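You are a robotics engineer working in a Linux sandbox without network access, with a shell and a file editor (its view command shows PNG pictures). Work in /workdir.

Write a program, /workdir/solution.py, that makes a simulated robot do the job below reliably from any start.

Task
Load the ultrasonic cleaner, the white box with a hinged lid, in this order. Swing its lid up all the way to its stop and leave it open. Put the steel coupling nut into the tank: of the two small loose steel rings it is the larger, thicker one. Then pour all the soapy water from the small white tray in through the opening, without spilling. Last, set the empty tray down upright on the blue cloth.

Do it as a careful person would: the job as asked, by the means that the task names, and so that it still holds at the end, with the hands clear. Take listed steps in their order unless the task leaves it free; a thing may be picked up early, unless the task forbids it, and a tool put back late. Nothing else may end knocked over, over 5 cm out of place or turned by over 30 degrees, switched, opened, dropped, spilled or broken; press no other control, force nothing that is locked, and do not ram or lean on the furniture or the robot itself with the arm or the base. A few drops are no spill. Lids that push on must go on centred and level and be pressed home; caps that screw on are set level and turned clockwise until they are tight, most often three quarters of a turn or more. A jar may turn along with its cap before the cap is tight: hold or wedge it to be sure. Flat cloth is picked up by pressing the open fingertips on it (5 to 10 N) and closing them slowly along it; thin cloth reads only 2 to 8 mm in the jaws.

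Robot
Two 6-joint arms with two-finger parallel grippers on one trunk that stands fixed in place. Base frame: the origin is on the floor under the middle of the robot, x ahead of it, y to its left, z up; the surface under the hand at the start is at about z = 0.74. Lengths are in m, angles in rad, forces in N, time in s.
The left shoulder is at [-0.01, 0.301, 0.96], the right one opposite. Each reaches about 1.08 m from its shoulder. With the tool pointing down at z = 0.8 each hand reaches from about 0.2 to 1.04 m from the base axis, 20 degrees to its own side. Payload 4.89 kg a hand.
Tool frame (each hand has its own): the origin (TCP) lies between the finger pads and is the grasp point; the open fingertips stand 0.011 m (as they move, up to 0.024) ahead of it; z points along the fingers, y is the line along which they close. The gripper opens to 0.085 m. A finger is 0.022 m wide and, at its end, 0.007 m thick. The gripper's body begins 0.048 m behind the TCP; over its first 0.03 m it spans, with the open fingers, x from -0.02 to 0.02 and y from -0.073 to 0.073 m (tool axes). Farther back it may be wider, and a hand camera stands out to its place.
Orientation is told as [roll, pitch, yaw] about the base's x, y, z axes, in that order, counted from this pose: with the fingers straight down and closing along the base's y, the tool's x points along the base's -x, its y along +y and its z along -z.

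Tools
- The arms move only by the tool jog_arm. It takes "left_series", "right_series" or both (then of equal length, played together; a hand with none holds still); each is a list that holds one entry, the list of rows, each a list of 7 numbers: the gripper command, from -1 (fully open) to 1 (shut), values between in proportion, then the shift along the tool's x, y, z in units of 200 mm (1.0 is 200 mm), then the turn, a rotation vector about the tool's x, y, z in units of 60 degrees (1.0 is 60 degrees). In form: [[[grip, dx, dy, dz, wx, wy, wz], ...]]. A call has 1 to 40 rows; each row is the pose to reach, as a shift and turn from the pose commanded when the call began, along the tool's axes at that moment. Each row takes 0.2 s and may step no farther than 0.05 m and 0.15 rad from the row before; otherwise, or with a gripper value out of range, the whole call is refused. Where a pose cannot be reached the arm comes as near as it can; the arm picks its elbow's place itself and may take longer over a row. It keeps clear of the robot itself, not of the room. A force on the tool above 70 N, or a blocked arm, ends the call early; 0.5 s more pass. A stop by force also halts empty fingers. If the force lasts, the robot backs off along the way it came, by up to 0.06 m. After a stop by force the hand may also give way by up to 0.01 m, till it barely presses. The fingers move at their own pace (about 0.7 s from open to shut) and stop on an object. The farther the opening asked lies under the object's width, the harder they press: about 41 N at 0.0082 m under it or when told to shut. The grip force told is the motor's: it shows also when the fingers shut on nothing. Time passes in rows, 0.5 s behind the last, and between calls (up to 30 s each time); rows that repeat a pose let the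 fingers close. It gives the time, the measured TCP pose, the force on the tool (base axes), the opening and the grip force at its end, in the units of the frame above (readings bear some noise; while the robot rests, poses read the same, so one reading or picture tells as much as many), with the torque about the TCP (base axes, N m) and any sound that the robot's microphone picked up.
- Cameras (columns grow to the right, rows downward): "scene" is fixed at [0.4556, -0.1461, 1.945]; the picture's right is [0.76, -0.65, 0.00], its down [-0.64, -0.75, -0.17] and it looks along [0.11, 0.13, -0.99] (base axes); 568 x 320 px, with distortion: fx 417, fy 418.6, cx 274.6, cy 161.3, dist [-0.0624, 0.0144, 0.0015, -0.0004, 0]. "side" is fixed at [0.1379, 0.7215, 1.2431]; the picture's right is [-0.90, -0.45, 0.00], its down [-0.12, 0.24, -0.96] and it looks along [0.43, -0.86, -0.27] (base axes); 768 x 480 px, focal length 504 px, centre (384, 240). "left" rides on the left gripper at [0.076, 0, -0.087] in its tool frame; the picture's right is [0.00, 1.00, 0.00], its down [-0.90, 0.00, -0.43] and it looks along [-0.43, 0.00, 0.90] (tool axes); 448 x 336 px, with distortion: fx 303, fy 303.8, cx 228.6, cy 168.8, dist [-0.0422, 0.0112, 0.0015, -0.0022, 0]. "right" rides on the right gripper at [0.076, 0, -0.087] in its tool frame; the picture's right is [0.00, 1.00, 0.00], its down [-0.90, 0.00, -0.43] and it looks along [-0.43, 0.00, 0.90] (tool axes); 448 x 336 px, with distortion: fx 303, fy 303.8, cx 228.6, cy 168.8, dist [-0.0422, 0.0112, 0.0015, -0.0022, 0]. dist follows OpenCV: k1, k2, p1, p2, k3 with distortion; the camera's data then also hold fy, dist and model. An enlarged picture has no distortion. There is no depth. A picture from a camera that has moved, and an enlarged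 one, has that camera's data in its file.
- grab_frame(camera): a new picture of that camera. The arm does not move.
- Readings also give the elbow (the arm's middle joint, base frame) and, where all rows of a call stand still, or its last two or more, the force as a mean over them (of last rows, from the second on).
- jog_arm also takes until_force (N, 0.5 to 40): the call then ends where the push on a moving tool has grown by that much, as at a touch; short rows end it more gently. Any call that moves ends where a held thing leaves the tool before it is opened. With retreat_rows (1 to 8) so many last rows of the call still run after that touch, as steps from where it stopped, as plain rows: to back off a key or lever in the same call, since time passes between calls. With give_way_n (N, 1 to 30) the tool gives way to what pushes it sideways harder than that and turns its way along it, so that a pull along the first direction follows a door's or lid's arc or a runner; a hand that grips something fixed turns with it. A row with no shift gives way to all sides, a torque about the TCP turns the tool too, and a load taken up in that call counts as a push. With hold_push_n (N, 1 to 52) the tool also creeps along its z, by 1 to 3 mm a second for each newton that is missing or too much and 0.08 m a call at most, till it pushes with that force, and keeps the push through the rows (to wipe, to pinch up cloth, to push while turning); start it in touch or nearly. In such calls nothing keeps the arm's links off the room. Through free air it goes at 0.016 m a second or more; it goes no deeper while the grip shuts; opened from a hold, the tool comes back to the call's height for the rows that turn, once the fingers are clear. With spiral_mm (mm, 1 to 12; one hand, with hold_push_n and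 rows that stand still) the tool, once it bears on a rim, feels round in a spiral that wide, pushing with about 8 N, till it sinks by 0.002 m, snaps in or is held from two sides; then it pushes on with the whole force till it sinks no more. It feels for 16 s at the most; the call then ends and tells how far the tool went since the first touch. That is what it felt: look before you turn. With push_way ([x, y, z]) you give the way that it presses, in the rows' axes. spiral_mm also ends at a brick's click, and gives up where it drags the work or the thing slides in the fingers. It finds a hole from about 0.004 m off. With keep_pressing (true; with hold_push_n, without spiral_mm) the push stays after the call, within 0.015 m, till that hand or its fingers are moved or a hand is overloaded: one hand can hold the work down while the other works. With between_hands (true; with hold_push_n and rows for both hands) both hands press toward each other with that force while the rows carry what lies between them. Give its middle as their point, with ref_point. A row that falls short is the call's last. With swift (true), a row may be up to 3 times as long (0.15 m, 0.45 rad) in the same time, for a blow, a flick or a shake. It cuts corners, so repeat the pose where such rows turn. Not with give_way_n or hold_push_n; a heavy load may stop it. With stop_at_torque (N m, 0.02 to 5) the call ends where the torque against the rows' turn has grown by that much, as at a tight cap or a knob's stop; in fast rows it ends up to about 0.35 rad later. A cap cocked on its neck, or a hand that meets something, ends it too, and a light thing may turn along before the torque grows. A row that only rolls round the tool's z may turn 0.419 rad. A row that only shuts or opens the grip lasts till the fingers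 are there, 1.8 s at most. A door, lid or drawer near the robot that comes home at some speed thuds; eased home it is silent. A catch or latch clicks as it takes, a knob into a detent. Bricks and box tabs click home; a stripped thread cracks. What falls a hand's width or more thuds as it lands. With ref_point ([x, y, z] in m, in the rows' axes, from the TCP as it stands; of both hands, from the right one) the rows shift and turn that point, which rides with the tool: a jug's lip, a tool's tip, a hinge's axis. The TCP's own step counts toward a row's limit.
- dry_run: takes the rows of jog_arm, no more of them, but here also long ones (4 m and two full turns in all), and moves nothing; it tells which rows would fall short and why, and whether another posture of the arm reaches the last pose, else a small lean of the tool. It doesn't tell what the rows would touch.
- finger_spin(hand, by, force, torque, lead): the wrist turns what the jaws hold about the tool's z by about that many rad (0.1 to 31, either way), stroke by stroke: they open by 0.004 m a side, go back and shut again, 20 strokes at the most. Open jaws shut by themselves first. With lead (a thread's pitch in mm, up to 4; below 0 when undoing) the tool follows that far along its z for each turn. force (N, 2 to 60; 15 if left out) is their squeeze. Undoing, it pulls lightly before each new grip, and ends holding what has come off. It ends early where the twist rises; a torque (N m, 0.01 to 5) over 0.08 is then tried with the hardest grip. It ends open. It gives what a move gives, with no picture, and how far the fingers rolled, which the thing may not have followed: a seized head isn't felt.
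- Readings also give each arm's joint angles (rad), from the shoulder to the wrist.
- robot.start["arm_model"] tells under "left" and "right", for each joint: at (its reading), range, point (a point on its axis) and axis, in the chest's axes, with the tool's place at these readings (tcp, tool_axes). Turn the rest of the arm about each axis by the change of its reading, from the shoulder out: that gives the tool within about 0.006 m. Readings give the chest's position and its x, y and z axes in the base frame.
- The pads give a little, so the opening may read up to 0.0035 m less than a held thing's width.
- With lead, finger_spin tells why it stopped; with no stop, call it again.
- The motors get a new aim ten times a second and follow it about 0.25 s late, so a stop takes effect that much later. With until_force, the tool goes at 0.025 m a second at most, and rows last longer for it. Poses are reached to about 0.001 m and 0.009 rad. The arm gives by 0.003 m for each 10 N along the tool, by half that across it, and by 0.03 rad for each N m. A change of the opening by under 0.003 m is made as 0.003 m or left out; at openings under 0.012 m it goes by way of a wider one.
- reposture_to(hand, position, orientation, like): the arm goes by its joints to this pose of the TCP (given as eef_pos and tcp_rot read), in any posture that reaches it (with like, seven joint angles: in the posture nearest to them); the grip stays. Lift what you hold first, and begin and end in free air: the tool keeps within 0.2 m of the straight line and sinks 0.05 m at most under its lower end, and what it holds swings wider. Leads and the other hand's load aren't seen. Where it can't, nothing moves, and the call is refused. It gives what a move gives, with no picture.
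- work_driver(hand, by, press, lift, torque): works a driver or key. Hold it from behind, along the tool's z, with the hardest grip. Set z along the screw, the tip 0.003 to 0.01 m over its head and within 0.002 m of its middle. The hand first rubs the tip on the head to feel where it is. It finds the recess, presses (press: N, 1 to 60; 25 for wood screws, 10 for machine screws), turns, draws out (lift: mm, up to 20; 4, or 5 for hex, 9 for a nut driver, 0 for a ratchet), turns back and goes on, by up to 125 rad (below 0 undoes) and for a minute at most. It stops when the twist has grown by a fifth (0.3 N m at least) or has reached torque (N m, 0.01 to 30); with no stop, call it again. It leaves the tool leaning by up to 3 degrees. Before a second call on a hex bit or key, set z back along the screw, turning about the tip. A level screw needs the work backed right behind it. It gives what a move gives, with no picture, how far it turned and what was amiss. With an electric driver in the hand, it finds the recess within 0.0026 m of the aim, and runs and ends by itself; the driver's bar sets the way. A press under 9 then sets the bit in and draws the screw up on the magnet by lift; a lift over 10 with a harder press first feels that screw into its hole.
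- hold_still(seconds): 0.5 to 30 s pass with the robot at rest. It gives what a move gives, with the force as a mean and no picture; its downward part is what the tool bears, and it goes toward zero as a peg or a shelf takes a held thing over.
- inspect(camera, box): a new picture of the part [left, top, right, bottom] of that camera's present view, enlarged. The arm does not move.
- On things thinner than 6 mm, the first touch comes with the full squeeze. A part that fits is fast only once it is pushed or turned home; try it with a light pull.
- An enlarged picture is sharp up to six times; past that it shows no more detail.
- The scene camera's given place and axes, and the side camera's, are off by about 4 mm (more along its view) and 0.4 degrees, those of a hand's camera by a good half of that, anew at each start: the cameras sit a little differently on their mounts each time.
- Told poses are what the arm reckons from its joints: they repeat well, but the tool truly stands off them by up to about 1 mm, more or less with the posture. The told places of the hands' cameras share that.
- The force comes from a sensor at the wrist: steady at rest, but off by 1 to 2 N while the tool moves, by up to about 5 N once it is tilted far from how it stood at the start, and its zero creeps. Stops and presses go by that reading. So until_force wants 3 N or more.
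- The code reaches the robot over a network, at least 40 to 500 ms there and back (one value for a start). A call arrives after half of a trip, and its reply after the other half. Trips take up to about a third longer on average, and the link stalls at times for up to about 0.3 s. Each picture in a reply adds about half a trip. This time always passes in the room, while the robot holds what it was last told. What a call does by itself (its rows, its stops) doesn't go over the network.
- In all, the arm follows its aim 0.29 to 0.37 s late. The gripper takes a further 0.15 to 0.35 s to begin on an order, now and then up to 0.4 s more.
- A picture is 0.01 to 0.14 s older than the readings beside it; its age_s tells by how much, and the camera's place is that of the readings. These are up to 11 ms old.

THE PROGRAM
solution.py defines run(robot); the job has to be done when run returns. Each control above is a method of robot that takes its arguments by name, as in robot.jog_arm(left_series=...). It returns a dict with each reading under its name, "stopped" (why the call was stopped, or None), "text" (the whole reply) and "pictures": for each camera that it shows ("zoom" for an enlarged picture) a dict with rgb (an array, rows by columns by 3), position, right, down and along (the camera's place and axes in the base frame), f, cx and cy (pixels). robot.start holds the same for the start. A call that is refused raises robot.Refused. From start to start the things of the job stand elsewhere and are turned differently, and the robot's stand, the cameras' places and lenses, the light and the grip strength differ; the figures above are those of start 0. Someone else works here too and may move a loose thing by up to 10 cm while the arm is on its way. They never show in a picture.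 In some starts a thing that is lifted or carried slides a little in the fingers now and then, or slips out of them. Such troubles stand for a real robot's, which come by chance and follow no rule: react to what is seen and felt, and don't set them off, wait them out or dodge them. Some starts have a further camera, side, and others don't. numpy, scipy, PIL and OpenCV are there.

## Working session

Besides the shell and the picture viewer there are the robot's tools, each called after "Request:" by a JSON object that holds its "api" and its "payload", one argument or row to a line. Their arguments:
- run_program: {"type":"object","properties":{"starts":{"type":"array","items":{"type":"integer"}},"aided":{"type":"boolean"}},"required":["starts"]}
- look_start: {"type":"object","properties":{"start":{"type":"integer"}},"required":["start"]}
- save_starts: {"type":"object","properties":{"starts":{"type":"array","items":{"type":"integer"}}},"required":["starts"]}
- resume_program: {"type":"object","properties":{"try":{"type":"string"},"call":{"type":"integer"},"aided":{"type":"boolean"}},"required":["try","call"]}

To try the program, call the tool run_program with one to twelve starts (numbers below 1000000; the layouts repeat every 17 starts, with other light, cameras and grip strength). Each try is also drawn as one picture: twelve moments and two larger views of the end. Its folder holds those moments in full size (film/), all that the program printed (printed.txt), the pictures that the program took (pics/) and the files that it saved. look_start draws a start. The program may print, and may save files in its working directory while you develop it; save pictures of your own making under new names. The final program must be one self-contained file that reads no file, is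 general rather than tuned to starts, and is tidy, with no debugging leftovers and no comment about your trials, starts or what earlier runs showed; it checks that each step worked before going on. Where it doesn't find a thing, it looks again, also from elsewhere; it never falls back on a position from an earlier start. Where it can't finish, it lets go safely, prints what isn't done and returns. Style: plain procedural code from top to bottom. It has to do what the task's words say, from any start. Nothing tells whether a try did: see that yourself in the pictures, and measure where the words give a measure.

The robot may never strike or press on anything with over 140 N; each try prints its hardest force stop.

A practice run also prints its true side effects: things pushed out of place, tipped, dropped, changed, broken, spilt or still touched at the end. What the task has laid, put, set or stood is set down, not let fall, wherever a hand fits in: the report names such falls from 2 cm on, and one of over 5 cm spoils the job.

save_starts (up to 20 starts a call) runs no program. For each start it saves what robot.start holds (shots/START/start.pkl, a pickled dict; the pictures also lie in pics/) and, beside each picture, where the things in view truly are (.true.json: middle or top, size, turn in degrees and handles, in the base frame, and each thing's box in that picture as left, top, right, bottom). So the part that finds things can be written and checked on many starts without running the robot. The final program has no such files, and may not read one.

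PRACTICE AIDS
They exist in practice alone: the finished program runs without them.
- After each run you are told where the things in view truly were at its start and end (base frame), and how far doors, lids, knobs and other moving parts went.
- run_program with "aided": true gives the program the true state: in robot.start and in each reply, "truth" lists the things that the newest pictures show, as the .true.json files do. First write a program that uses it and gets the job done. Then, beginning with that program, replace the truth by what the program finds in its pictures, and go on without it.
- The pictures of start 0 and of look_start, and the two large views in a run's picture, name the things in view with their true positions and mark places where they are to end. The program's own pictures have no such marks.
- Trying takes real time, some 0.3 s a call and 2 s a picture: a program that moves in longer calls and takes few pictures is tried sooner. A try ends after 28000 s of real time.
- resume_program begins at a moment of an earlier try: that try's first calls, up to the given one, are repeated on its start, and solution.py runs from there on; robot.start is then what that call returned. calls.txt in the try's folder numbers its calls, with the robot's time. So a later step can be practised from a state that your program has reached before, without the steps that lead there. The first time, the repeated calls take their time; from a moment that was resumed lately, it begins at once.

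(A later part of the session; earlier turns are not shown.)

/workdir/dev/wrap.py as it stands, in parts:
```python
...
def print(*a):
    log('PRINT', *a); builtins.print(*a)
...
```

```bash
cd /workdir; grep -v '^PIC' runs/020_start203/log.txt | cut -c1-200 | sed -n 1,215p
```

```text
  left t 2.8 park<open_lid 10 [0.4505, 0.38, 1.2396] F [0.0, -0.3, -0.1] o 0.0851 0.2 q [-0.25 -0.26  1.54  1.28  1.57 -0.25] 
FITS cleaner n3 from [ 0.62 -0.05] best [ 0.721 -0.142 -1.214] [0.85 0.25 1.  ] second [ 0.721 -0.142] [0.83 0.25 1.  ] off None
SHOWS cleaner True band 0.018 view 1.00/0.50 good 0.98 pose [ 0.721 -0.142 -1.214] off None
  right t 8.3 locate<open_lid 13 [0.6858, -0.1415, 1.1057] F [0.0, 0.0, 0.2] o 0.0851 0.0 q [0.21 0.52 0.97 1.36 1.54 0.23] 
FITS cleaner n1 from [ 0.721 -0.142] best [ 0.721 -0.142 -1.432] [0.9] second [ 0.692 -0.142] [0.5] off None
SHOWS cleaner True band 0.000 view 1.00/0.60 good 0.88 pose [ 0.721 -0.142 -1.432] off None
  right t 12.5 swing_lid<open_lid 14 [0.4793, -0.1355, 0.9323] F [4.7, -0.8, -0.8] o 0.0 18.3 q [0.56 0.38 2.46 3.77 2.06 0.34] 
  right t 34.7 swing_lid<open_lid 39 [0.821, -0.1443, 1.093] F [3.6, -0.9, -0.9] o 0.0 18.0 q [0.25 0.52 1.56 3.08 1.81 0.15] 
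  right t 36.5 swing_lid<open_lid 4 [0.8231, -0.1448, 1.0952] F [3.7, -1.4, -1.5] o 0.0 18.3 q [0.25 0.52 1.55 3.07 1.8  0.14] 
  right t 38.2 swing_lid<open_lid 4 [0.8244, -0.1453, 1.0942] F [4.0, -0.9, -1.0] o 0.0 18.5 q [0.25 0.52 1.55 3.07 1.8  0.15] 
  right t 39.9 swing_lid<open_lid 4 [0.8261, -0.1446, 1.0933] F [4.1, -1.1, -1.0] o 0.0 18.3 q [0.25 0.53 1.54 3.07 1.8  0.15] 
  right t 41.6 swing_lid<open_lid 4 [0.8294, -0.1444, 1.0932] F [4.3, -1.2, -1.1] o 0.0 18.2 q [0.25 0.54 1.54 3.07 1.79 0.14] 
  right t 43.4 swing_lid<open_lid 4 [0.8296, -0.1451, 1.0933] F [4.3, -1.2, -1.0] o 0.0 17.8 q [0.25 0.54 1.53 3.07 1.81 0.14] 
  right t 45.1 swing_lid<open_lid 4 [0.8328, -0.1451, 1.0935] F [3.7, -1.1, -0.8] o 0.0 18.6 q [0.25 0.54 1.52 3.06 1.8  0.15] 
  right t 46.8 swing_lid<open_lid 4 [0.8343, -0.1457, 1.0922] F [3.9, -0.9, -1.0] o 0.0 18.1 q [0.24 0.54 1.52 3.05 1.79 0.14] 
  right t 48.5 swing_lid<open_lid 4 [0.8364, -0.1446, 1.0925] F [3.6, -1.4, -1.1] o 0.0 18.3 q [0.24 0.55 1.52 3.06 1.8  0.15] 
  right t 50.3 swing_lid<open_lid 4 [0.8373, -0.1446, 1.0923] F [0.3, -0.4, 0.7] o 0.0 14.2 q [0.24 0.55 1.51 3.06 1.8  0.15] 
  right t 53.0 swing_lid<open_lid 9 [0.6199, -0.1411, 1.0952] F [4.7, -1.0, -0.9] o 0.0 19.0 q [0.38 0.16 2.06 3.19 1.91 0.22] 
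SWING_LID True
  right t 56.5 locate<open_lid 13 [0.6855, -0.1413, 1.1064] F [-1.3, 0.0, 0.2] o 0.0847 0.0 q [0.21 0.52 0.97 1.36 1.54 0.23] 
FITS cleaner n1 from [ 0.721 -0.142] best [ 0.722 -0.142 -1.46 ] [0.76] second [ 0.763 -0.142] [0.57] off None
SHOWS cleaner True band 0.000 view 1.00/0.60 good 0.75 pose [ 0.722 -0.142 -1.46 ] off None
SHOWS tank True band 0.007 view 1.00/0.60 good 1.00 pose [ 0.722 -0.142 -1.46 ] off None
  right t 61.4 park<open_lid 15 [0.4498, -0.3795, 1.2409] F [-0.2, 0.3, -0.6] o 0.0851 0.2 q [-0.24 -0.25  1.53  1.28  1.57 -0.24] 
  left t 66.5 find_nut<load_nut 21 [0.5742, 0.2464, 1.1412] F [1.2, 0.0, -0.4] o 0.0851 0.0 q [ 0.08 -0.04  1.68  1.87  1.58 -1.51] 
  left t 71.7 find_nut<load_nut 21 [0.699, 0.112, 1.0414] F [1.6, 0.2, -0.4] o 0.0851 0.1 q [ 0.3   0.35  1.58  2.35  1.68 -2.91] 
RINGS 0.190 0.740 [(0.7, '[0.851 0.093]', 'None'), (0.35, '[0.912 0.024]', 'None')]
RINGS 0.005 0.740 [(0.87, '[0.85  0.092]', 'None'), (0.13, '[0.876 0.072]', 'None')]
  left t 75.2 pick_nut<load_nut 7 [0.7828, 0.0958, 0.9047] F [1.6, -0.1, -0.1] o 0.0524 0.0 q [ 0.28  0.67  1.47  2.57  1.68 -2.92] 
RINGS 0.110 0.740 [(0.87, '[0.85  0.093]', 'None'), (0.42, '[0.808 0.097]', 'None')]
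  left t 82.0 pick_nut<load_nut 22 [0.8288, 0.094, 0.8051] F [1.4, -0.2, -0.3] o 0.0524 0.0 q [ 0.27  0.89  1.36  2.68  1.66 -2.94] 
RINGS 0.010 0.740 [(0.86, '[0.849 0.093]', 'None'), (0.05, '[0.82  0.103]', 'None')]
  left t 85.4 pick_nut<load_nut 8 [0.8447, 0.093, 0.7675] F [1.5, -0.4, -0.1] o 0.0524 0.1 q [ 0.26  0.98  1.29  2.69  1.66 -2.95] 
RINGS 0.010 0.740 [(0.83, '[0.848 0.093]', 'None'), (0.04, '[0.878 0.103]', 'None')]
  left t 88.1 take<pick_nut 3 [0.8445, 0.093, 0.7676] F [1.5, -0.5, 0.1] o 0.0336 24.0 q [ 0.26  0.98  1.3   2.7   1.67 -2.94] 
TAKE True
  left t 90.8 rise<place_nut 9 [0.8453, 0.0938, 0.9332] F [1.7, -0.2, -0.7] o 0.0336 23.4 q [ 0.26  0.76  1.23  2.41  1.66 -2.95] 
  left t 94.9 carry_over<place_nut 16 [0.6758, -0.1332, 0.9682] F [2.4, 0.2, -1.3] o 0.0336 24.1 q [ 0.6   0.68  1.28  2.38  1.66 -2.94] 
FITS open cleaner n3 from [ 0.721 -0.14 ] best [ 0.721 -0.145 -1.716] [0.47 0.46 0.52] second [ 0.756 -0.146] [0.42 0.32 0.27] off None
SHOWS open cleaner True band 0.005 view 0.55/0.30 good 0.92 pose [ 0.723 -0.145 -1.828] off None
  left t 100.2 place_nut<load_nut 10 [0.7274, -0.1543, 0.8548] F [1.8, 0.0, -0.9] o 0.0336 23.2 q [ 0.58  0.92  1.15  2.5   1.66 -2.96] 
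  left t 106.2 lower<place_nut 26 [0.7282, -0.1555, 0.8096] F [2.0, 0.0, 0.1] o 0.0336 23.5 q [ 0.58  0.98  1.16  2.57  1.66 -2.96] STOP stopped in row 26 (left hand): the force on the tool changed
LOWER -0.0003
  left t 108.0 release<place_nut 1 [0.7283, -0.1555, 0.8096] F [1.5, 0.1, -0.8] o 0.0405 0.2 q [ 0.58  0.98  1.15  2.55  1.66 -2.96] 
  left t 110.5 rise<load_nut 8 [0.7282, -0.1555, 0.8701] F [1.5, 0.3, -1.3] o 0.0405 0.0 q [ 0.58  0.9   1.14  2.47  1.66 -2.96] 
  left t 113.0 load_nut 8 [0.6763, -0.1346, 0.9682] F [1.5, 0.3, -1.0] o 0.0405 0.1 q [ 0.6   0.68  1.28  2.38  1.66 -2.94] 
  left t 114.7 release<load_nut 1 [0.676, -0.135, 0.9681] F [1.9, 0.0, -1.2] o 0.0851 0.1 q [ 0.6   0.68  1.26  2.37  1.67 -2.94] 
RINGS 0.080 0.781 [(0.87, '[ 0.733 -0.158]', 'None'), (0.16, '[ 0.801 -0.094]', 'None')]
RINGS 0.005 0.781 [(0.95, '[ 0.732 -0.156]', 'None'), (0.01, '[ 0.711 -0.182]', 'None')]
  left t 117.9 rise<park 6 [0.676, -0.1347, 1.0499] F [1.9, -0.1, -1.5] o 0.0851 0.1 q [ 0.6   0.62  1.16  2.2   1.66 -2.94] 
  left t 123.4 park<load_nut 23 [0.5625, 0.1225, 1.1452] F [0.8, -0.4, -0.6] o 0.0851 0.1 q [ 0.31  0.07  1.57  1.85  1.6  -1.45] 
  left t 128.9 park<load_nut 23 [0.4501, 0.3791, 1.2412] F [0.2, -0.5, -0.2] o 0.0851 0.1 q [-0.24 -0.26  1.54  1.28  1.57 -0.24] 
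FITS cloth n3 from [ 0.62 -0.05] best [ 0.378  0.149 87.044] [0.75 0.38 0.  ] second [0.378 0.149] [0.75 0.36 0.  ] off None
SHOWS cloth True band 0.024 view 1.00/0.50 good 1.00 pose [ 0.378  0.149 87.044] off None
  left t 135.7 locate<empty_tray 21 [0.3022, 0.5068, 1.2153] F [1.2, 0.8, -1.2] o 0.0851 0.2 q [-1.21 -0.48  1.71  0.81  1.31 -2.62] 
FITS cloth n1 from [0.378 0.149] best [ 0.32   0.155 -3.231] [0.69] second [0.319 0.155] [0.69] off None
SHOWS cloth True band 0.024 view 1.00/0.30 good 0.75 pose [ 0.32   0.155 -3.231] off None
  left t 137.7 locate<empty_tray 3 [0.2435, 0.5126, 1.2144] F [1.3, 0.6, -1.5] o 0.0851 0.1 q [-1.45 -0.56  1.73  0.7   1.42 -2.85] 
FITS cloth n1 from [0.32  0.155] best [ 0.365  0.153 87.388] [0.68] second [0.365 0.153] [0.68] off None
SHOWS cloth True band 0.024 view 1.00/0.30 good 0.77 pose [ 0.365  0.153 87.388] off None
  left t 139.5 locate<empty_tray 2 [0.2891, 0.5102, 1.2146] F [0.6, 0.6, -1.0] o 0.0851 0.0 q [-1.26 -0.5   1.71  0.78  1.34 -2.67] 
FITS cloth n1 from [0.365 0.153] best [ 0.336  0.155 -2.452] [0.72] second [0.364 0.152] [0.63] off None
SHOWS cloth True band 0.024 view 1.00/0.30 good 0.81 pose [ 0.336  0.155 -2.452] off None
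SHOWS cloth True band 0.024 view 1.00/0.50 good 1.00 pose [ 0.378  0.149 -2.59 ] off None
  left t 141.1 locate<empty_tray 1 [0.3016, 0.5051, 1.2147] F [0.4, 1.3, -1.0] o 0.0851 0.1 q [-1.21 -0.49  1.71  0.8   1.31 -2.62] 
FITS cloth n1 from [0.378 0.149] best [ 0.321  0.156 86.677] [0.7] second [0.321 0.155] [0.7] off None
SHOWS cloth True band 0.024 view 1.00/0.30 good 0.77 pose [ 0.321  0.156 86.677] off None
  left t 143.2 locate<empty_tray 3 [0.2458, 0.5133, 1.2146] F [1.1, 0.8, -1.4] o 0.0851 0.1 q [-1.44 -0.56  1.73  0.7   1.41 -2.84] 
FITS cloth n1 from [0.321 0.156] best [ 0.366  0.153 87.663] [0.66] second [0.364 0.153] [0.66] off None
SHOWS cloth True band 0.024 view 1.00/0.30 good 0.79 pose [ 0.366  0.153 87.663] off None
  left t 145.0 locate<empty_tray 2 [0.2892, 0.5104, 1.2145] F [0.8, 1.0, -1.4] o 0.0851 0.1 q [-1.26 -0.5   1.71  0.78  1.34 -2.67] 
FITS cloth n1 from [0.366 0.153] best [ 0.336  0.154 87.617] [0.65] second [0.338 0.155] [0.65] off None
SHOWS cloth True band 0.024 view 1.00/0.30 good 0.79 pose [ 0.336  0.154 87.617] off None
  left t 150.6 park<rough_poses 21 [0.4509, 0.3812, 1.2397] F [-0.2, 0.6, -0.5] o 0.0851 0.0 q [-0.25 -0.26  1.54  1.29  1.57 -0.25] 
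  right t 151.8 park<rough_poses 1 [0.4504, -0.3794, 1.2397] F [-0.5, -0.3, -0.4] o 0.0847 0.1 q [-0.24 -0.25  1.54  1.28  1.57 -0.24] 
FITS cloth n3 from [ 0.62 -0.05] best [ 0.378  0.149 87.044] [0.75 0.37 0.  ] second [0.378 0.15 ] [0.75 0.35 0.  ] off None
SHOWS cloth True band 0.024 view 1.00/0.50 good 1.00 pose [ 0.378  0.149 87.044] off None
  left t 158.6 locate<empty_tray 21 [0.3013, 0.5056, 1.2152] F [1.1, 0.7, -0.8] o 0.0851 0.0 q [-1.21 -0.49  1.71  0.8   1.31 -2.62] 
FITS cloth n1 from [0.378 0.149] best [ 0.32   0.155 -3.827] [0.68] second [0.321 0.154] [0.67] off None
SHOWS cloth True band 0.024 view 1.00/0.30 good 0.75 pose [ 0.32   0.155 -3.827] off None
  left t 160.6 locate<empty_tray 3 [0.244, 0.5112, 1.2148] F [1.4, 1.0, -1.4] o 0.0851 0.1 q [-1.45 -0.57  1.73  0.7   1.42 -2.84] 
FITS cloth n1 from [0.32  0.155] best [ 0.365  0.153 -3.14 ] [0.7] second [0.367 0.152] [0.69] off None
SHOWS cloth True band 0.024 view 1.00/0.30 good 0.77 pose [ 0.365  0.153 -3.14 ] off None
  left t 162.4 locate<empty_tray 2 [0.29, 0.5102, 1.2136] F [0.9, 0.7, -0.9] o 0.0851 0.0 q [-1.25 -0.49  1.71  0.78  1.34 -2.67] 
FITS cloth n1 from [0.365 0.153] best [ 0.333  0.155 88.396] [0.71] second [0.364 0.153] [0.61] off None
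SHOWS cloth True band 0.024 view 1.00/0.30 good 0.77 pose [ 0.333  0.155 88.396] off None
SHOWS cloth True band 0.024 view 1.00/0.50 good 1.00 pose [ 0.378  0.15  -2.567] off None
  left t 164.1 locate<empty_tray 1 [0.3027, 0.5074, 1.2152] F [0.8, 1.0, -1.5] o 0.0851 0.0 q [-1.21 -0.48  1.7   0.8   1.31 -2.62] 
FITS cloth n1 from [0.378 0.15 ] best [ 0.318  0.153 87.708] [0.69] second [0.319 0.153] [0.69] off None
SHOWS cloth True band 0.024 view 1.00/0.30 good 0.75 pose [ 0.318  0.153 87.708] off None
  left t 166.1 locate<empty_tray 3 [0.2422, 0.5096, 1.2149] F [1.4, 0.7, -1.2] o 0.0851 0.0 q [-1.46 -0.58  1.74  0.69  1.42 -2.86] 
FITS cloth n1 from [0.318 0.153] best [ 0.367  0.153 -3.14 ] [0.68] second [0.367 0.153] [0.68] off None
SHOWS cloth True band 0.024 view 1.00/0.30 good 0.77 pose [ 0.367  0.153 -3.14 ] off None
  left t 167.9 locate<empty_tray 2 [0.2912, 0.5107, 1.2136] F [0.7, 0.8, -1.4] o 0.0851 0.0 q [-1.25 -0.49  1.71  0.79  1.34 -2.66] 
FITS cloth n1 from [0.367 0.153] best [ 0.333  0.155 -3.002] [0.69] second [0.333 0.153] [0.68] off None
SHOWS cloth True band 0.024 view 1.00/0.30 good 0.77 pose [ 0.333  0.155 -3.002] off None
  left t 173.6 park<rough_poses 21 [0.6201, 0.3807, 1.2406] F [-0.9, -0.2, -0.2] o 0.0851 0.0 q [-0.17  0.16  1.14  1.3   1.57 -0.17] 
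  right t 175.9 park<rough_poses 7 [0.6198, -0.3794, 1.2411] F [-0.2, -0.4, -0.5] o 0.0847 0.1 q [-0.17  0.16  1.15  1.31  1.57 -0.17] 
FITS cloth n3 from [ 0.62 -0.05] best [ 0.378  0.15  -1.764] [0.76 0.   0.  ] second [0.379 0.15 ] [0.76 0.   0.  ] off None
SHOWS cloth True band 0.024 view 1.00/0.50 good 1.00 pose [ 0.378  0.15  -1.764] off None
  left t 182.7 locate<empty_tray 21 [0.3017, 0.5083, 1.2152] F [1.3, 0.8, -1.0] o 0.0851 0.0 q [-1.21 -0.48  1.7   0.81  1.32 -2.62] 
FITS cloth n1 from [0.378 0.15 ] best [ 0.321  0.154 -2.59 ] [0.66] second [0.321 0.156] [0.66] off None
SHOWS cloth True band 0.024 view 1.00/0.30 good 0.77 pose [ 0.321  0.154 -2.59 ] off None
  left t 184.7 locate<empty_tray 3 [0.2449, 0.5116, 1.2149] F [1.1, 1.0, -0.7] o 0.0851 0.0 q [-1.44 -0.56  1.73  0.7   1.41 -2.85] 
FITS cloth n1 from [0.321 0.154] best [ 0.366  0.153 87.387] [0.69] second [0.365 0.152] [0.69] off None
SHOWS cloth True band 0.024 view 1.00/0.30 good 0.79 pose [ 0.366  0.153 87.387] off None
  left t 186.5 locate<empty_tray 2 [0.2897, 0.5102, 1.214] F [0.7, 0.7, -1.4] o 0.0851 0.1 q [-1.25 -0.5   1.71  0.78  1.34 -2.67] 
FITS cloth n1 from [0.366 0.153] best [ 0.334  0.154 87.938] [0.7] second [0.364 0.153] [0.6] off None
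SHOWS cloth True band 0.024 view 1.00/0.30 good 0.77 pose [ 0.334  0.154 87.938] off None
SHOWS cloth True band 0.024 view 1.00/0.50 good 1.00 pose [ 0.379  0.15  -2.146] off None
  left t 188.2 locate<empty_tray 1 [0.3026, 0.507, 1.2151] F [0.9, 0.9, -0.9] o 0.0851 0.0 q [-1.21 -0.48  1.71  0.8   1.31 -2.62] 
FITS cloth n1 from [0.379 0.15 ] best [ 0.32   0.155 -3.575] [0.7] second [0.32  0.157] [0.7] off None
SHOWS cloth True band 0.024 view 1.00/0.30 good 0.75 pose [ 0.32   0.155 -3.575] off None
  left t 190.2 locate<empty_tray 3 [0.2436, 0.5126, 1.2142] F [1.2, 0.5, -1.0] o 0.0851 0.1 q [-1.46 -0.57  1.73  0.7   1.41 -2.85] 
FITS cloth n1 from [0.32  0.155] best [ 0.365  0.153 -3.14 ] [0.67] second [0.366 0.151] [0.67] off None
SHOWS cloth True band 0.024 view 1.00/0.30 good 0.75 pose [ 0.365  0.153 -3.14 ] off None
  left t 192.0 locate<empty_tray 2 [0.2893, 0.5089, 1.215] F [1.4, 0.7, -1.1] o 0.0851 0.1 q [-1.25 -0.5   1.71  0.78  1.34 -2.67] 
FITS cloth n1 from [0.365 0.153] best [ 0.334  0.154 87.044] [0.71] second [0.334 0.155] [0.7] off None
SHOWS cloth True band 0.024 view 1.00/0.30 good 0.79 pose [ 0.334  0.154 87.044] off None
  left t 197.6 park<rough_poses 21 [0.3298, 0.3811, 1.2401] F [-0.6, 0.4, 0.0] o 0.0851 0.1 q [-0.38 -0.55  1.7   1.16  1.57 -0.38] 
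  right t 201.0 park<rough_poses 12 [0.3302, -0.381, 1.2396] F [0.6, -0.4, -0.2] o 0.0851 0.1 q [-0.37 -0.55  1.7   1.16  1.57 -0.38] 
FITS cloth n3 from [ 0.62 -0.05] best [ 0.364  0.149 -1.535] [0.47 1.   0.12] second [0.363 0.149] [0.44 1.   0.12] off None
SHOWS cloth True band 0.024 view 1.00/0.50 good 1.00 pose [ 0.364  0.149 -1.535] off None
  left t 207.7 locate<empty_tray 21 [0.2877, 0.5058, 1.2147] F [1.1, 0.7, -1.4] o 0.0851 0.1 q [-1.26 -0.51  1.72  0.78  1.34 -2.66] 
FITS cloth n1 from [0.364 0.149] best [ 0.337  0.154 -1.994] [0.68] second [0.349 0.153] [0.65] off None
SHOWS cloth True band 0.024 view 1.00/0.30 good 0.85 pose [ 0.337  0.154 -1.994] off None
  left t 209.5 locate<empty_tray 2 [0.2608, 0.5114, 1.2149] F [1.5, 0.8, -1.0] o 0.0851 0.0 q [-1.37 -0.54  1.72  0.72  1.38 -2.79] 
FITS cloth n1 from [0.337 0.154] best [ 0.367  0.154 88.762] [0.95] second [0.367 0.152] [0.95] off None
SHOWS cloth True band 0.024 view 1.00/0.30 good 0.98 pose [ 0.367  0.154 88.762] off None
  left t 211.4 locate<empty_tray 2 [0.2918, 0.5111, 1.2152] F [0.8, 0.7, -1.2] o 0.0851 0.0 q [-1.25 -0.49  1.71  0.79  1.34 -2.66] 
FITS cloth n1 from [0.367 0.154] best [ 0.333  0.153 87.594] [0.66] second [0.333 0.153] [0.66] off None
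SHOWS cloth True band 0.024 view 1.00/0.30 good 0.77 pose [ 0.333  0.153 87.594] off None
SHOWS cloth True band 0.024 view 1.00/0.50 good 1.00 pose [ 0.363  0.149 87.387] off None
  left t 213.0 locate<empty_tray 1 [0.2861, 0.5065, 1.2137] F [1.5, 1.3, -1.2] o 0.0851 0.1 q [-1.27 -0.52  1.72  0.78  1.34 -2.68] 
FITS cloth n1 from [0.363 0.149] best [ 0.339  0.154 -1.558] [0.67] second [0.339 0.154] [0.67] off None
SHOWS cloth True band 0.000 view 1.00/0.60 good 0.75 pose [ 0.339  0.154 -1.558] off None
FITS tray n3 from [ 0.62 -0.05] best [ 0.5   -0.199 84.198] [0.96 0.3  0.35] second [ 0.647 -0.169] [0.37 0.29 0.52] off None
SHOWS tray True band 0.012 view 1.00/0.50 good 1.00 pose [ 0.5   -0.199 84.198] off None
  right t 220.3 locate<empty_tray 17 [0.4976, -0.2194, 1.0621] F [0.3, -0.5, -0.2] o 0.0847 0.0 q [ 0.15 -0.05  1.82  1.77  1.57 -1.32] 
FITS tray n1 from [ 0.5   -0.199] best [ 0.481 -0.199 84.255] [0.87] second [ 0.632 -0.172] [0.45] off None
SHOWS tray True band 0.000 view 1.00/0.60 good 1.00 pose [ 0.481 -0.199 84.255] off None
INSIDE_TINT 0.048
  right t 222.4 locate<pick_tray 1 [0.4795, -0.2179, 1.0627] F [0.5, -0.1, 0.0] o 0.0847 0.0 q [ 0.16 -0.09  1.86  1.77  1.57 -1.31] 
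FITS tray n1 from [ 0.481 -0.199] best [ 0.481 -0.199 84.41 ] [0.93] second [ 0.483 -0.173] [0.5] off None
SHOWS tray True band 0.000 view 1.00/0.60 good 1.00 pose [ 0.481 -0.199 84.41 ] off None
TRAY_GRASPS [[ 84.   1.]
 [-96.  -1.]]
  right t 225.5 pick_tray<empty_tray 8 [0.4316, -0.2745, 0.8823] F [1.5, -0.9, -0.7] o 0.0352 0.2 q [-0.36 -0.08  2.47  2.21  0.98 -1.9 ] 
SHOWS tray True band 0.003 view 1.00/0.60 good 0.85 pose [ 0.482 -0.197 84.557] off None
  right t 233.2 pick_tray<empty_tray 26 [0.4391, -0.1983, 0.7745] F [1.5, -1.3, -0.6] o 0.0352 0.0 q [-0.14  0.37  2.52  2.86  0.96 -1.62] 
END_WALL_IN_PLACE True
  right t 235.2 take<pick_tray 3 [0.4391, -0.1983, 0.7748] F [1.3, -0.8, -0.7] o 0.0029 19.4 q [-0.14  0.37  2.52  2.87  0.96 -1.62] 
TAKE True
  right t 237.4 rise<pick_tray 6 [0.4391, -0.198, 0.7946] F [1.1, -0.8, -2.7] o 0.0072 5.6 q [-0.14  0.29  2.52  2.78  0.96 -1.63] 
  right t 242.1 rise<pick_tray 19 [0.4386, -0.1987, 0.9332] F [1.5, -1.4, -3.0] o 0.0029 19.8 q [-0.14 -0.13  2.38  2.22  0.96 -1.62] 
  right t 248.6 carry_over<pour 28 [0.6774, -0.2201, 0.9323] F [1.0, -1.3, -2.7] o 0.0029 20.1 q [-0.12  0.42  1.72  2.08  0.96 -1.68] 
FITS open cleaner n3 from [ 0.722 -0.142] best [ 0.731 -0.143 -1.226] [0.69 0.16 0.05] second [ 0.691 -0.167] [0.27 0.17 0.22] off None
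  right t 256.3 pour<empty_tray 25 [0.6765, -0.2115, 0.9378] F [0.2, -0.7, -1.8] o 0.0029 19.3 q [ 0.12  0.44  1.57  2.01  1.57 -1.42] 
  right t 262.2 pour<empty_tray 25 [0.6789, -0.1784, 0.9577] F [0.6, 0.4, -0.3] o 0.0029 19.4 q [ 0.36  0.63  1.26  1.62  2.13 -1.1 ] 
  right t 270.4 pour<empty_tray 36 [0.6791, -0.1338, 0.9643] F [2.7, 0.5, 1.5] o 0.0029 19.3 q [ 0.52  0.98  0.76  0.79  2.5  -0.52] 
  right t 276.5 pour<empty_tray 26 [0.6772, -0.221, 0.9335] F [1.4, -1.2, -2.0] o 0.0029 18.6 q [-0.12  0.41  1.73  2.08  0.96 -1.68] 
POUR 0.7
  left t 277.6 locate<empty_tray 1 [0.2635, 0.5115, 1.2147] F [1.4, 0.4, -1.0] o 0.0851 0.1 q [-1.37 -0.54  1.72  0.73  1.38 -2.77] 
FITS cloth n1 from [0.339 0.154] best [ 0.367  0.153 -1.39 ] [0.96] second [0.367 0.152] [0.95] off None
SHOWS cloth True band 0.024 view 1.00/0.30 good 0.98 pose [ 0.367  0.153 -1.39 ] off None
  left t 279.5 locate<empty_tray 2 [0.2908, 0.5108, 1.2153] F [0.8, 0.9, -1.3] o 0.0851 0.0 q [-1.25 -0.49  1.71  0.79  1.34 -2.66] 
FITS cloth n1 from [0.367 0.153] best [ 0.333  0.154 87.296] [0.74] second [0.333 0.155] [0.74] off None
SHOWS cloth True band 0.024 view 1.00/0.30 good 0.77 pose [ 0.333  0.154 87.296] off None
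  left t 281.3 locate<empty_tray 2 [0.2573, 0.5108, 1.2138] F [1.6, 1.2, -1.1] o 0.0851 0.1 q [-1.4  -0.55  1.73  0.72  1.39 -2.8 ] 
FITS cloth n1 from [0.333 0.154] best [ 0.367  0.153 87.937] [0.82] second [0.367 0.152] [0.82] off None
SHOWS cloth True band 0.024 view 1.00/0.30 good 0.98 pose [ 0.367  0.153 87.937] off None
FITS cloth n3 from [ 0.62 -0.05] best [ 0.378  0.151 -1.535] [0.7  0.76 0.22] second [0.379 0.151] [0.7  0.75 0.21] off None
SHOWS cloth True band 0.024 view 1.00/0.50 good 1.00 pose [ 0.378  0.151 -1.535] off None
  left t 284.9 locate<empty_tray 2 [0.3027, 0.5095, 1.2147] F [0.5, 0.8, -1.1] o 0.0851 0.1 q [-1.21 -0.48  1.7   0.81  1.32 -2.62] 
FITS cloth n1 from [0.378 0.151] best [ 0.32   0.155 86.562] [0.7] second [0.319 0.156] [0.7] off None
SHOWS cloth True band 0.024 view 1.00/0.30 good 0.75 pose [ 0.32   0.155 86.562] off None
  left t 286.9 locate<empty_tray 3 [0.244, 0.5121, 1.2145] F [1.2, 0.9, -1.3] o 0.0851 0.0 q [-1.44 -0.57  1.73  0.7   1.42 -2.84] 
FITS cloth n1 from [0.32  0.155] best [ 0.366  0.153 -2.59 ] [0.7] second [0.366 0.153] [0.7] off None
SHOWS cloth True band 0.024 view 1.00/0.30 good 0.79 pose [ 0.366  0.153 -2.59 ] off None
  left t 288.8 locate<empty_tray 2 [0.2895, 0.5105, 1.2153] F [0.6, 1.3, -1.0] o 0.0851 0.0 q [-1.25 -0.49  1.71  0.78  1.34 -2.67] 
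FITS cloth n1 from [0.366 0.153] best [ 0.336  0.155 -2.59 ] [0.68] second [0.336 0.155] [0.68] off None
SHOWS cloth True band 0.024 view 1.00/0.30 good 0.81 pose [ 0.336  0.155 -2.59 ] off None
SHOWS cloth True band 0.024 view 1.00/0.50 good 1.00 pose [ 0.379  0.151 87.937] off None
  left t 290.4 locate<empty_tray 1 [0.3033, 0.5087, 1.2143] F [0.4, 0.8, -0.8] o 0.0851 0.1 q [-1.22 -0.48  1.71  0.81  1.31 -2.63] 
FITS cloth n1 from [0.379 0.151] best [ 0.32   0.155 -3.002] [0.67] second [0.32  0.156] [0.67] off None
SHOWS cloth True band 0.024 view 1.00/0.30 good 0.77 pose [ 0.32   0.155 -3.002] off None
  left t 292.7 locate<empty_tray 3 [0.244, 0.5126, 1.2151] F [0.9, 1.1, -0.7] o 0.0851 0.0 q [-1.45 -0.56  1.73  0.7   1.42 -2.84] 
FITS cloth n1 from [0.32  0.155] best [ 0.367  0.152 87.8  ] [0.69] second [0.365 0.153] [0.69] off None
SHOWS cloth True band 0.024 view 1.00/0.30 good 0.77 pose [ 0.367  0.152 87.8  ] off None
  left t 294.5 locate<empty_tray 2 [0.291, 0.5095, 1.2136] F [0.4, 1.2, -0.9] o 0.0851 0.1 q [-1.25 -0.5   1.71  0.79  1.34 -2.66] 
FITS cloth n1 from [0.367 0.152] best [ 0.333  0.155 -2.383] [0.72] second [0.334 0.154] [0.72] off None
SHOWS cloth True band 0.024 view 1.00/0.30 good 0.77 pose [ 0.333  0.155 -2.383] off None
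  left t 300.1 park<rough_poses 21 [0.45, 0.3812, 1.2414] F [-0.5, 0.4, 0.0] o 0.0851 0.0 q [-0.25 -0.26  1.54  1.28  1.57 -0.25] 
FITS cloth n3 from [ 0.62 -0.05] best [ 0.364  0.15  -2.223] [0.47 0.54 0.44] second [0.362 0.15 ] [0.42 0.54 0.44] off None
SHOWS cloth True band 0.024 view 1.00/0.50 good 1.00 pose [ 0.364  0.15  -2.223] off None
  left t 306.9 locate<empty_tray 21 [0.2881, 0.5067, 1.2152] F [1.2, 0.7, -0.7] o 0.0851 0.1 q [-1.26 -0.51  1.72  0.78  1.34 -2.67] 
FITS cloth n1 from [0.364 0.15 ] best [ 0.337  0.154 87.617] [0.7] second [0.359 0.152] [0.65] off None
SHOWS cloth True band 0.024 view 1.00/0.30 good 0.83 pose [ 0.337  0.154 87.617] off None
  left t 308.7 locate<empty_tray 2 [0.2605, 0.5115, 1.215] F [0.8, 1.0, -1.4] o 0.0851 0.0 q [-1.37 -0.54  1.72  0.72  1.38 -2.78] 
FITS cloth n1 from [0.337 0.154] best [ 0.367  0.152 88.075] [0.93] second [0.367 0.151] [0.93] off None
SHOWS cloth True band 0.024 view 1.00/0.30 good 0.98 pose [ 0.367  0.152 88.075] off None
  left t 310.6 locate<empty_tray 2 [0.2918, 0.5093, 1.2144] F [0.6, 0.5, -1.1] o 0.0851 0.0 q [-1.24 -0.49  1.71  0.78  1.33 -2.66] 
FITS cloth n1 from [0.367 0.152] best [ 0.333  0.155 87.708] [0.71] second [0.331 0.154] [0.71] off None
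SHOWS cloth True band 0.024 view 1.00/0.30 good 0.77 pose [ 0.333  0.155 87.708] off None
SHOWS cloth True band 0.024 view 1.00/0.50 good 1.00 pose [ 0.362  0.15  -1.994] off None
  left t 312.2 locate<empty_tray 1 [0.2856, 0.5071, 1.214] F [1.3, 0.9, -1.3] o 0.0851 0.0 q [-1.27 -0.52  1.72  0.78  1.34 -2.68] 
FITS cloth n1 from [0.362 0.15 ] best [ 0.339  0.153 88.144] [0.71] second [0.341 0.154] [0.71] off None
SHOWS cloth True band 0.000 view 1.00/0.60 good 0.75 pose [ 0.339  0.153 88.144] off None
  right t 320.2 carry_over<set_on_cloth 33 [0.3003, 0.1706, 0.9345] F [1.8, -1.4, -1.6] o 0.0029 19.4 q [ 0.95  0.32  2.08  3.01  1.52 -0.07] 
FITS cloth n3 from [0.339 0.153] best [ 0.365  0.153 86.562] [0.3  0.55 0.14] second [0.341 0.153] [0.23 0.6  0.11] off None
  right t 324.6 set_on_cloth<empty_tray 10 [0.3, 0.1706, 0.8102] F [1.9, -1.0, -1.6] o 0.0029 18.7 q [ 0.95  0.6   2.12  3.34  1.52 -0.09] 
  right t 327.2 lower<set_on_cloth 22 [0.2994, 0.17, 0.7971] F [1.8, -1.0, -1.0] o 0.0029 18.8 q [ 0.96  0.64  2.12  3.36  1.52 -0.08] STOP stopped in row 9 (right hand): the force on the tool changed
LOWER 0.0221
  right t 328.9 release<set_on_cloth 1 [0.2995, 0.1699, 0.7972] F [2.0, -1.1, -0.9] o 0.0348 0.0 q [ 0.95  0.64  2.12  3.37  1.51 -0.08] 
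  right t 332.0 rise<set_on_cloth 11 [0.2997, 0.1702, 0.934] F [2.1, -1.3, -1.7] o 0.0348 0.1 q [ 0.95  0.32  2.08  3.    1.52 -0.08] 
```

View /workdir/runs/020_start203/film.png

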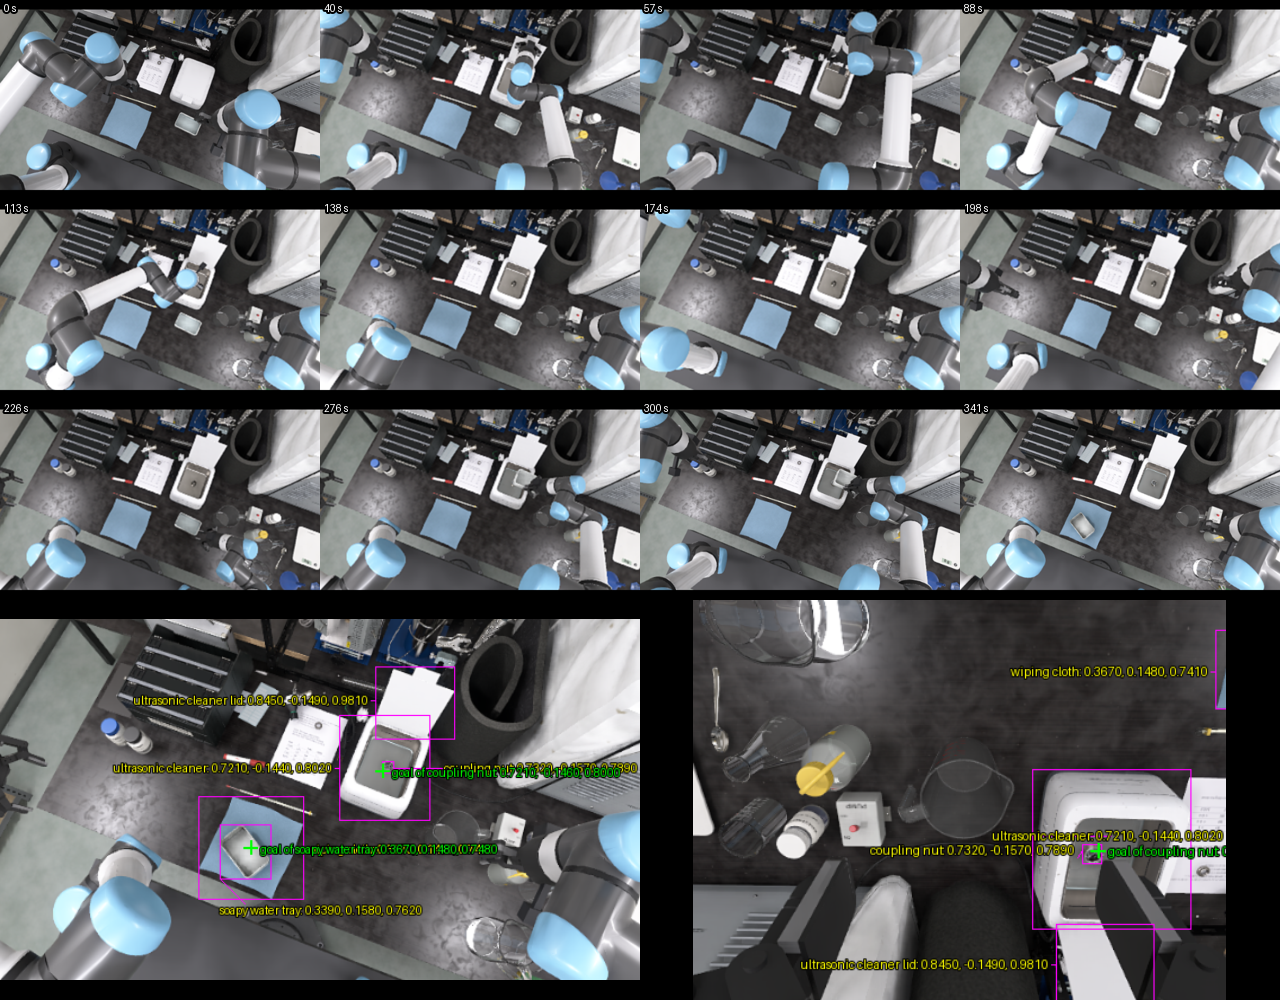

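```bash
cd /workdir; grep -n 'PIC' runs/020_start203/log.txt | sed -n 18,30p; grep -n PIC runs/020_start203/log.txt | tail -8; python - <<'E'
import cv2,glob,numpy as np
f=sorted(glob.glob('runs/020_start203/p*_left.png'))
print(f[10:20])
E
```

```text
70:PIC p018_scene rough_poses
71:PIC p019_left rough_poses
72:PIC p020_right rough_poses
76:PIC p021_left locate
80:PIC p022_left locate
84:PIC p023_left locate
89:PIC p024_left locate
93:PIC p025_left locate
97:PIC p026_left locate
102:PIC p027_scene rough_poses
103:PIC p028_left rough_poses
104:PIC p029_right rough_poses
108:PIC p030_left locate
278:PIC p079_left locate
282:PIC p080_left locate
287:PIC p081_left locate
291:PIC p082_scene carry_over
292:PIC p083_left carry_over
293:PIC p084_right carry_over
301:PIC p085_right locate
304:PIC p086_right inside_tint
['runs/020_start203/p019_left.png', 'runs/020_start203/p021_left.png', 'runs/020_start203/p022_left.png', 'runs/020_start203/p023_left.png', 'runs/020_start203/p024_left.png', 'runs/020_start203/p025_left.png', 'runs/020_start203/p026_left.png', 'runs/020_start203/p028_left.png', 'runs/020_start203/p030_left.png', 'runs/020_start203/p031_left.png']
```

```bash
cd /workdir; python - <<'E'
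import cv2,glob,numpy as np
d='runs/020_start203/'
ims=[cv2.imread(d+n+'.png') for n in ('p021_left','p022_left','p023_left','p083_left','p084_right','p085_right')]
cv2.imwrite('dev/v.png',np.vstack([np.hstack(ims[:3]),np.hstack(ims[3:])]))
E
```

```text
(no output)
```

View /workdir/dev/v.png

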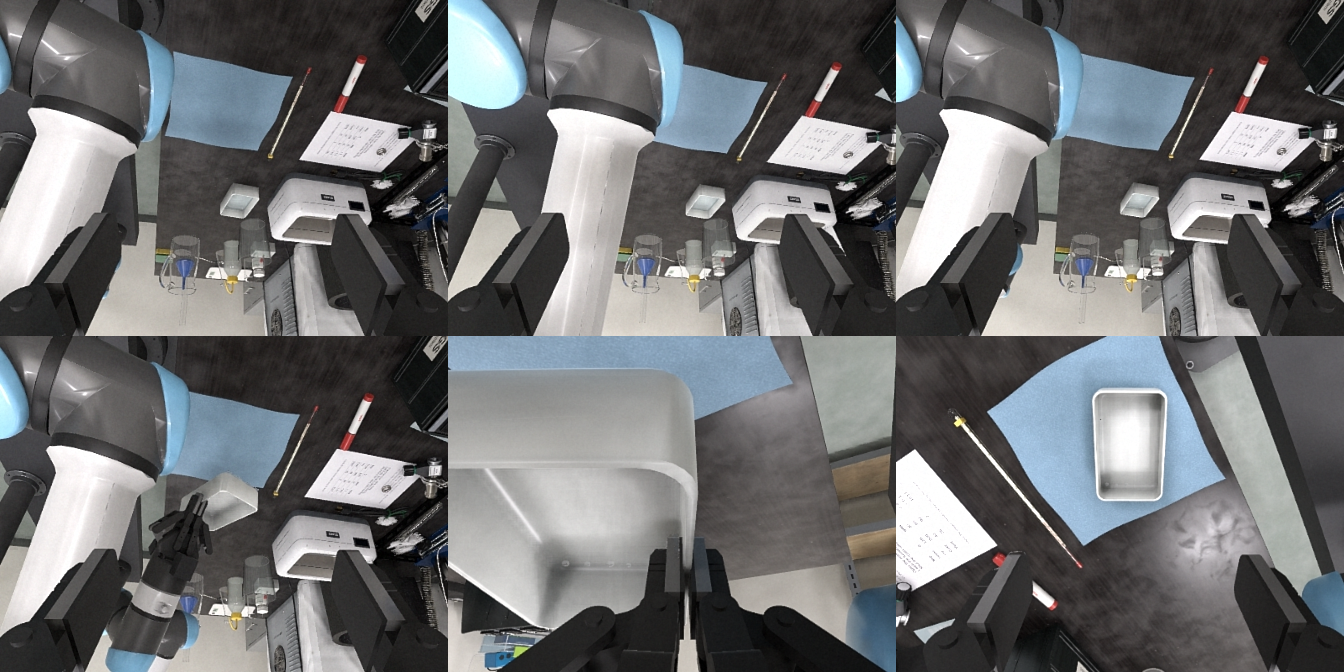

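```bash
cd /workdir; grep -n -A2 'def beside_cloth' dev/main_v1.py; diff <(sed -n '/def empty_tray/,/^def let_go/p' dev/main_v1.py) <(sed -n '/def empty_tray/,/^def let_go/p' dev/main.py); grep -h 'left t.*locate<empty_tray' runs/0{10,11,12,13}_*/log.txt | cut -c1-170 | awk 'NR%2==1' | head -30; ls runs | tr '\n' ' '
```

```text
365:def beside_cloth(cloth):
366-    return viewpoint(on(cloth, 0, 0, TABLE), 0.70, -90, 28)
367-
1c1
< def empty_tray(robot, cleaner, todo):
---
> def empty_tray(robot, cleaner, done):
4c4,5
<     tray, pours = None, 0
---
>     tray = locate(robot, TRAY, "right", over_tray)
>     tint_when_full = inside_tint(robot, tray)
8,12c9,10
<             if "water" in todo:
<                 lost = pour(robot, cleaner, side)
<                 pours += 1
<                 if lost > 0.4 or pours > 1:
<                     del todo["water"]
---
>             if "water" not in done and pour(robot, cleaner, side) > 0.4:
>                 done.add("water")
21,24c19,22
<         if not holds_water(look(robot, "right"), tray):
<             todo.pop("water", None)
<         elif pours < 2:
<             todo["water"] = "pour all the water into the tank"
---
>         if inside_tint(robot, tray) > tint_when_full - 0.025:
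>             done.discard("water")
>             continue
>         done.add("water")
26,27c24
<         if "water" not in todo and np.abs(within(cloth, corners)).max() < 0.115:
<             del todo["tray"]
---
>         if np.abs(within(cloth, corners)).max() < 0.115:
  left t 134.7 locate<empty_tray 17 [0.3574, 0.4608, 1.2153] F [1.4, 0.6, 0.7] o 0.0851 0.2 q [-0.94 -0.44  1.7   0.91  1.23 -2.39] 
  left t 129.2 locate<empty_tray 24 [0.4705, 0.4115, 1.2145] F [0.3, 0.1, -0.8] o 0.0852 0.1 q [-0.57 -0.18  1.55  1.09  1.17 -2.2 ] 
  left t 133.8 locate<empty_tray 24 [0.4696, 0.4161, 1.2146] F [-0.5, -0.4, -0.8] o 0.0853 0.0 q [-0.58 -0.18  1.55  1.08  1.18 -2.21] 
  left t 135.2 locate<empty_tray 24 [0.4214, 0.4668, 1.2139] F [0.6, 0.9, 0.3] o 0.0851 0.0 q [-0.76 -0.24  1.58  0.98  1.23 -2.4 ] 
  left t 123.4 locate<empty_tray 24 [0.4185, 0.4633, 1.2147] F [0.0, 1.8, -0.4] o 0.0852 0.0 q [-0.76 -0.25  1.59  0.98  1.22 -2.4 ] 
  left t 132.0 locate<empty_tray 24 [0.421, 0.4617, 1.2141] F [-1.0, 0.0, 0.3] o 0.0851 0.1 q [-0.75 -0.25  1.59  0.99  1.22 -2.38] 
  left t 127.5 locate<empty_tray 24 [0.4178, 0.4132, 1.2145] F [-0.7, 0.0, 0.3] o 0.0851 0.1 q [-0.66 -0.3   1.64  1.02  1.19 -2.29] 
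  left t 134.4 locate<empty_tray 24 [0.4651, 0.4621, 1.2148] F [-0.2, 0.0, 0.2] o 0.0853 0.0 q [-0.68 -0.15  1.52  1.04  1.2  -2.31] 
  left t 139.5 locate<empty_tray 24 [0.4695, 0.4595, 1.2153] F [-0.4, -0.2, 0.9] o 0.0853 0.1 q [-0.67 -0.15  1.51  1.05  1.2  -2.3 ] 
  left t 122.6 locate<empty_tray 24 [0.3663, 0.4661, 1.2142] F [0.5, -0.7, 1.4] o 0.0847 0.1 q [-0.88 -0.36  1.66  0.9   1.26 -2.51] 
  left t 125.5 locate<empty_tray 24 [0.4703, 0.5145, 1.2146] F [1.4, 0.3, 2.5] o 0.0853 0.0 q [-0.76 -0.09  1.45  1.01  1.23 -2.4 ] 
  left t 144.5 locate<empty_tray 24 [0.4695, 0.4639, 1.2144] F [0.8, -1.3, 0.7] o 0.0853 0.0 q [-0.68 -0.14  1.51  1.04  1.2  -2.31] 
  left t 123.2 locate<empty_tray 24 [0.4125, 0.4139, 1.2145] F [-0.5, 0.5, -0.3] o 0.0853 0.0 q [-0.67 -0.31  1.64  1.01  1.2  -2.3 ] 
  left t 129.8 locate<empty_tray 24 [0.4221, 0.4598, 1.2141] F [-0.1, 0.2, 0.7] o 0.0853 0.1 q [-0.75 -0.25  1.59  0.99  1.22 -2.38] 
  left t 135.7 locate<empty_tray 24 [0.4687, 0.4108, 1.2143] F [0.2, 0.2, 0.1] o 0.0852 0.1 q [-0.57 -0.19  1.56  1.09  1.17 -2.2 ] 
  left t 132.2 locate<empty_tray 24 [0.3684, 0.4106, 1.2149] F [0.9, -0.3, 0.4] o 0.0853 0.1 q [-0.75 -0.42  1.7   0.94  1.22 -2.37] 
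  left t 126.7 locate<empty_tray 24 [0.4689, 0.4639, 1.2147] F [-0.1, 0.7, -0.6] o 0.0852 0.1 q [-0.68 -0.14  1.51  1.04  1.2  -2.31] 
  left t 140.9 locate<empty_tray 24 [0.4162, 0.419, 1.2147] F [0.8, -0.1, 1.0] o 0.0853 0.1 q [-0.67 -0.3   1.63  1.01  1.19 -2.31] 
  left t 127.1 locate<empty_tray 24 [0.4709, 0.4139, 1.2143] F [-0.7, -0.1, -0.1] o 0.085 0.1 q [-0.58 -0.18  1.55  1.09  1.17 -2.2 ] 
  left t 152.5 locate<empty_tray 24 [0.4154, 0.4621, 1.2151] F [0.8, -1.4, -0.1] o 0.0847 0.0 q [-0.76 -0.26  1.6   0.98  1.23 -2.39] 
  left t 144.5 locate<empty_tray 24 [0.3717, 0.5101, 1.2142] F [0.7, -0.1, -0.3] o 0.0852 0.0 q [-0.95 -0.29  1.6   0.9   1.29 -2.57] 
002_start0 003_start0 004_start0 005_start10 006_start10 007_start1 007_start11 007_start2 007_start3 007_start5 007_start6 008_start10 008_start12 008_start13 008_start14 008_start4 008_start7 008_start8 008_start9 009_start17 009_start20 009_start23 010_start15 010_start16 011_start10 011_start14 011_start15 012_start102 012_start103 012_start104 012_start105 012_start106 012_start107 012_start108 012_start109 013_start110 013_start111 013_start112 013_start113 013_start114 013_start115 013_start116 013_start117 013_start118 014_start102 014_start111 014_start117 015_start10 015_start13 015_start5 015_start6 016_start10 016_start102 016_start105 016_start111 016_start117 017_start10 017_start16 018_start1 018_start11 018_start12 018_start7 019_start1 019_start3 019_start9 020_start200 020_start201 020_start202 020_start203 020_start204 020_start205 020_start206 020_start207 020_start208 020_start209 020_start210 020_start214 
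```

```bash
cd /workdir; for d in runs/*; do [ -f $d/log.txt ] && awk -v d=$d '/^LOWER/{n++; v=$2} END{if (v>0.006) print d, v}' $d/log.txt; done; grep -h 'INHAND soapy' runs/014_start102/log.txt | awk 'NR%3==0' | head -40
```

```text
runs/012_start102 0.0182
runs/012_start105 0.0071
runs/013_start111 0.0177
runs/013_start117 0.0116
runs/014_start102 0.0129
runs/014_start111 0.01
runs/014_start117 0.0185
runs/016_start10 0.0063
runs/016_start102 0.0078
runs/018_start11 0.0091
runs/018_start12 0.0197
runs/019_start9 0.007
runs/020_start203 0.0221
runs/020_start204 0.0124
runs/020_start214 0.0078
INHAND soapy water tray [  1.6 -42.1  20.6] 88.0 1
INHAND soapy water tray [  2.2 -42.   19.5] -91.0 105
INHAND soapy water tray [  5.7 -42.3  25.3] 60.0 1
INHAND soapy water tray [  5.6 -42.   25.2] 60.0 1
```

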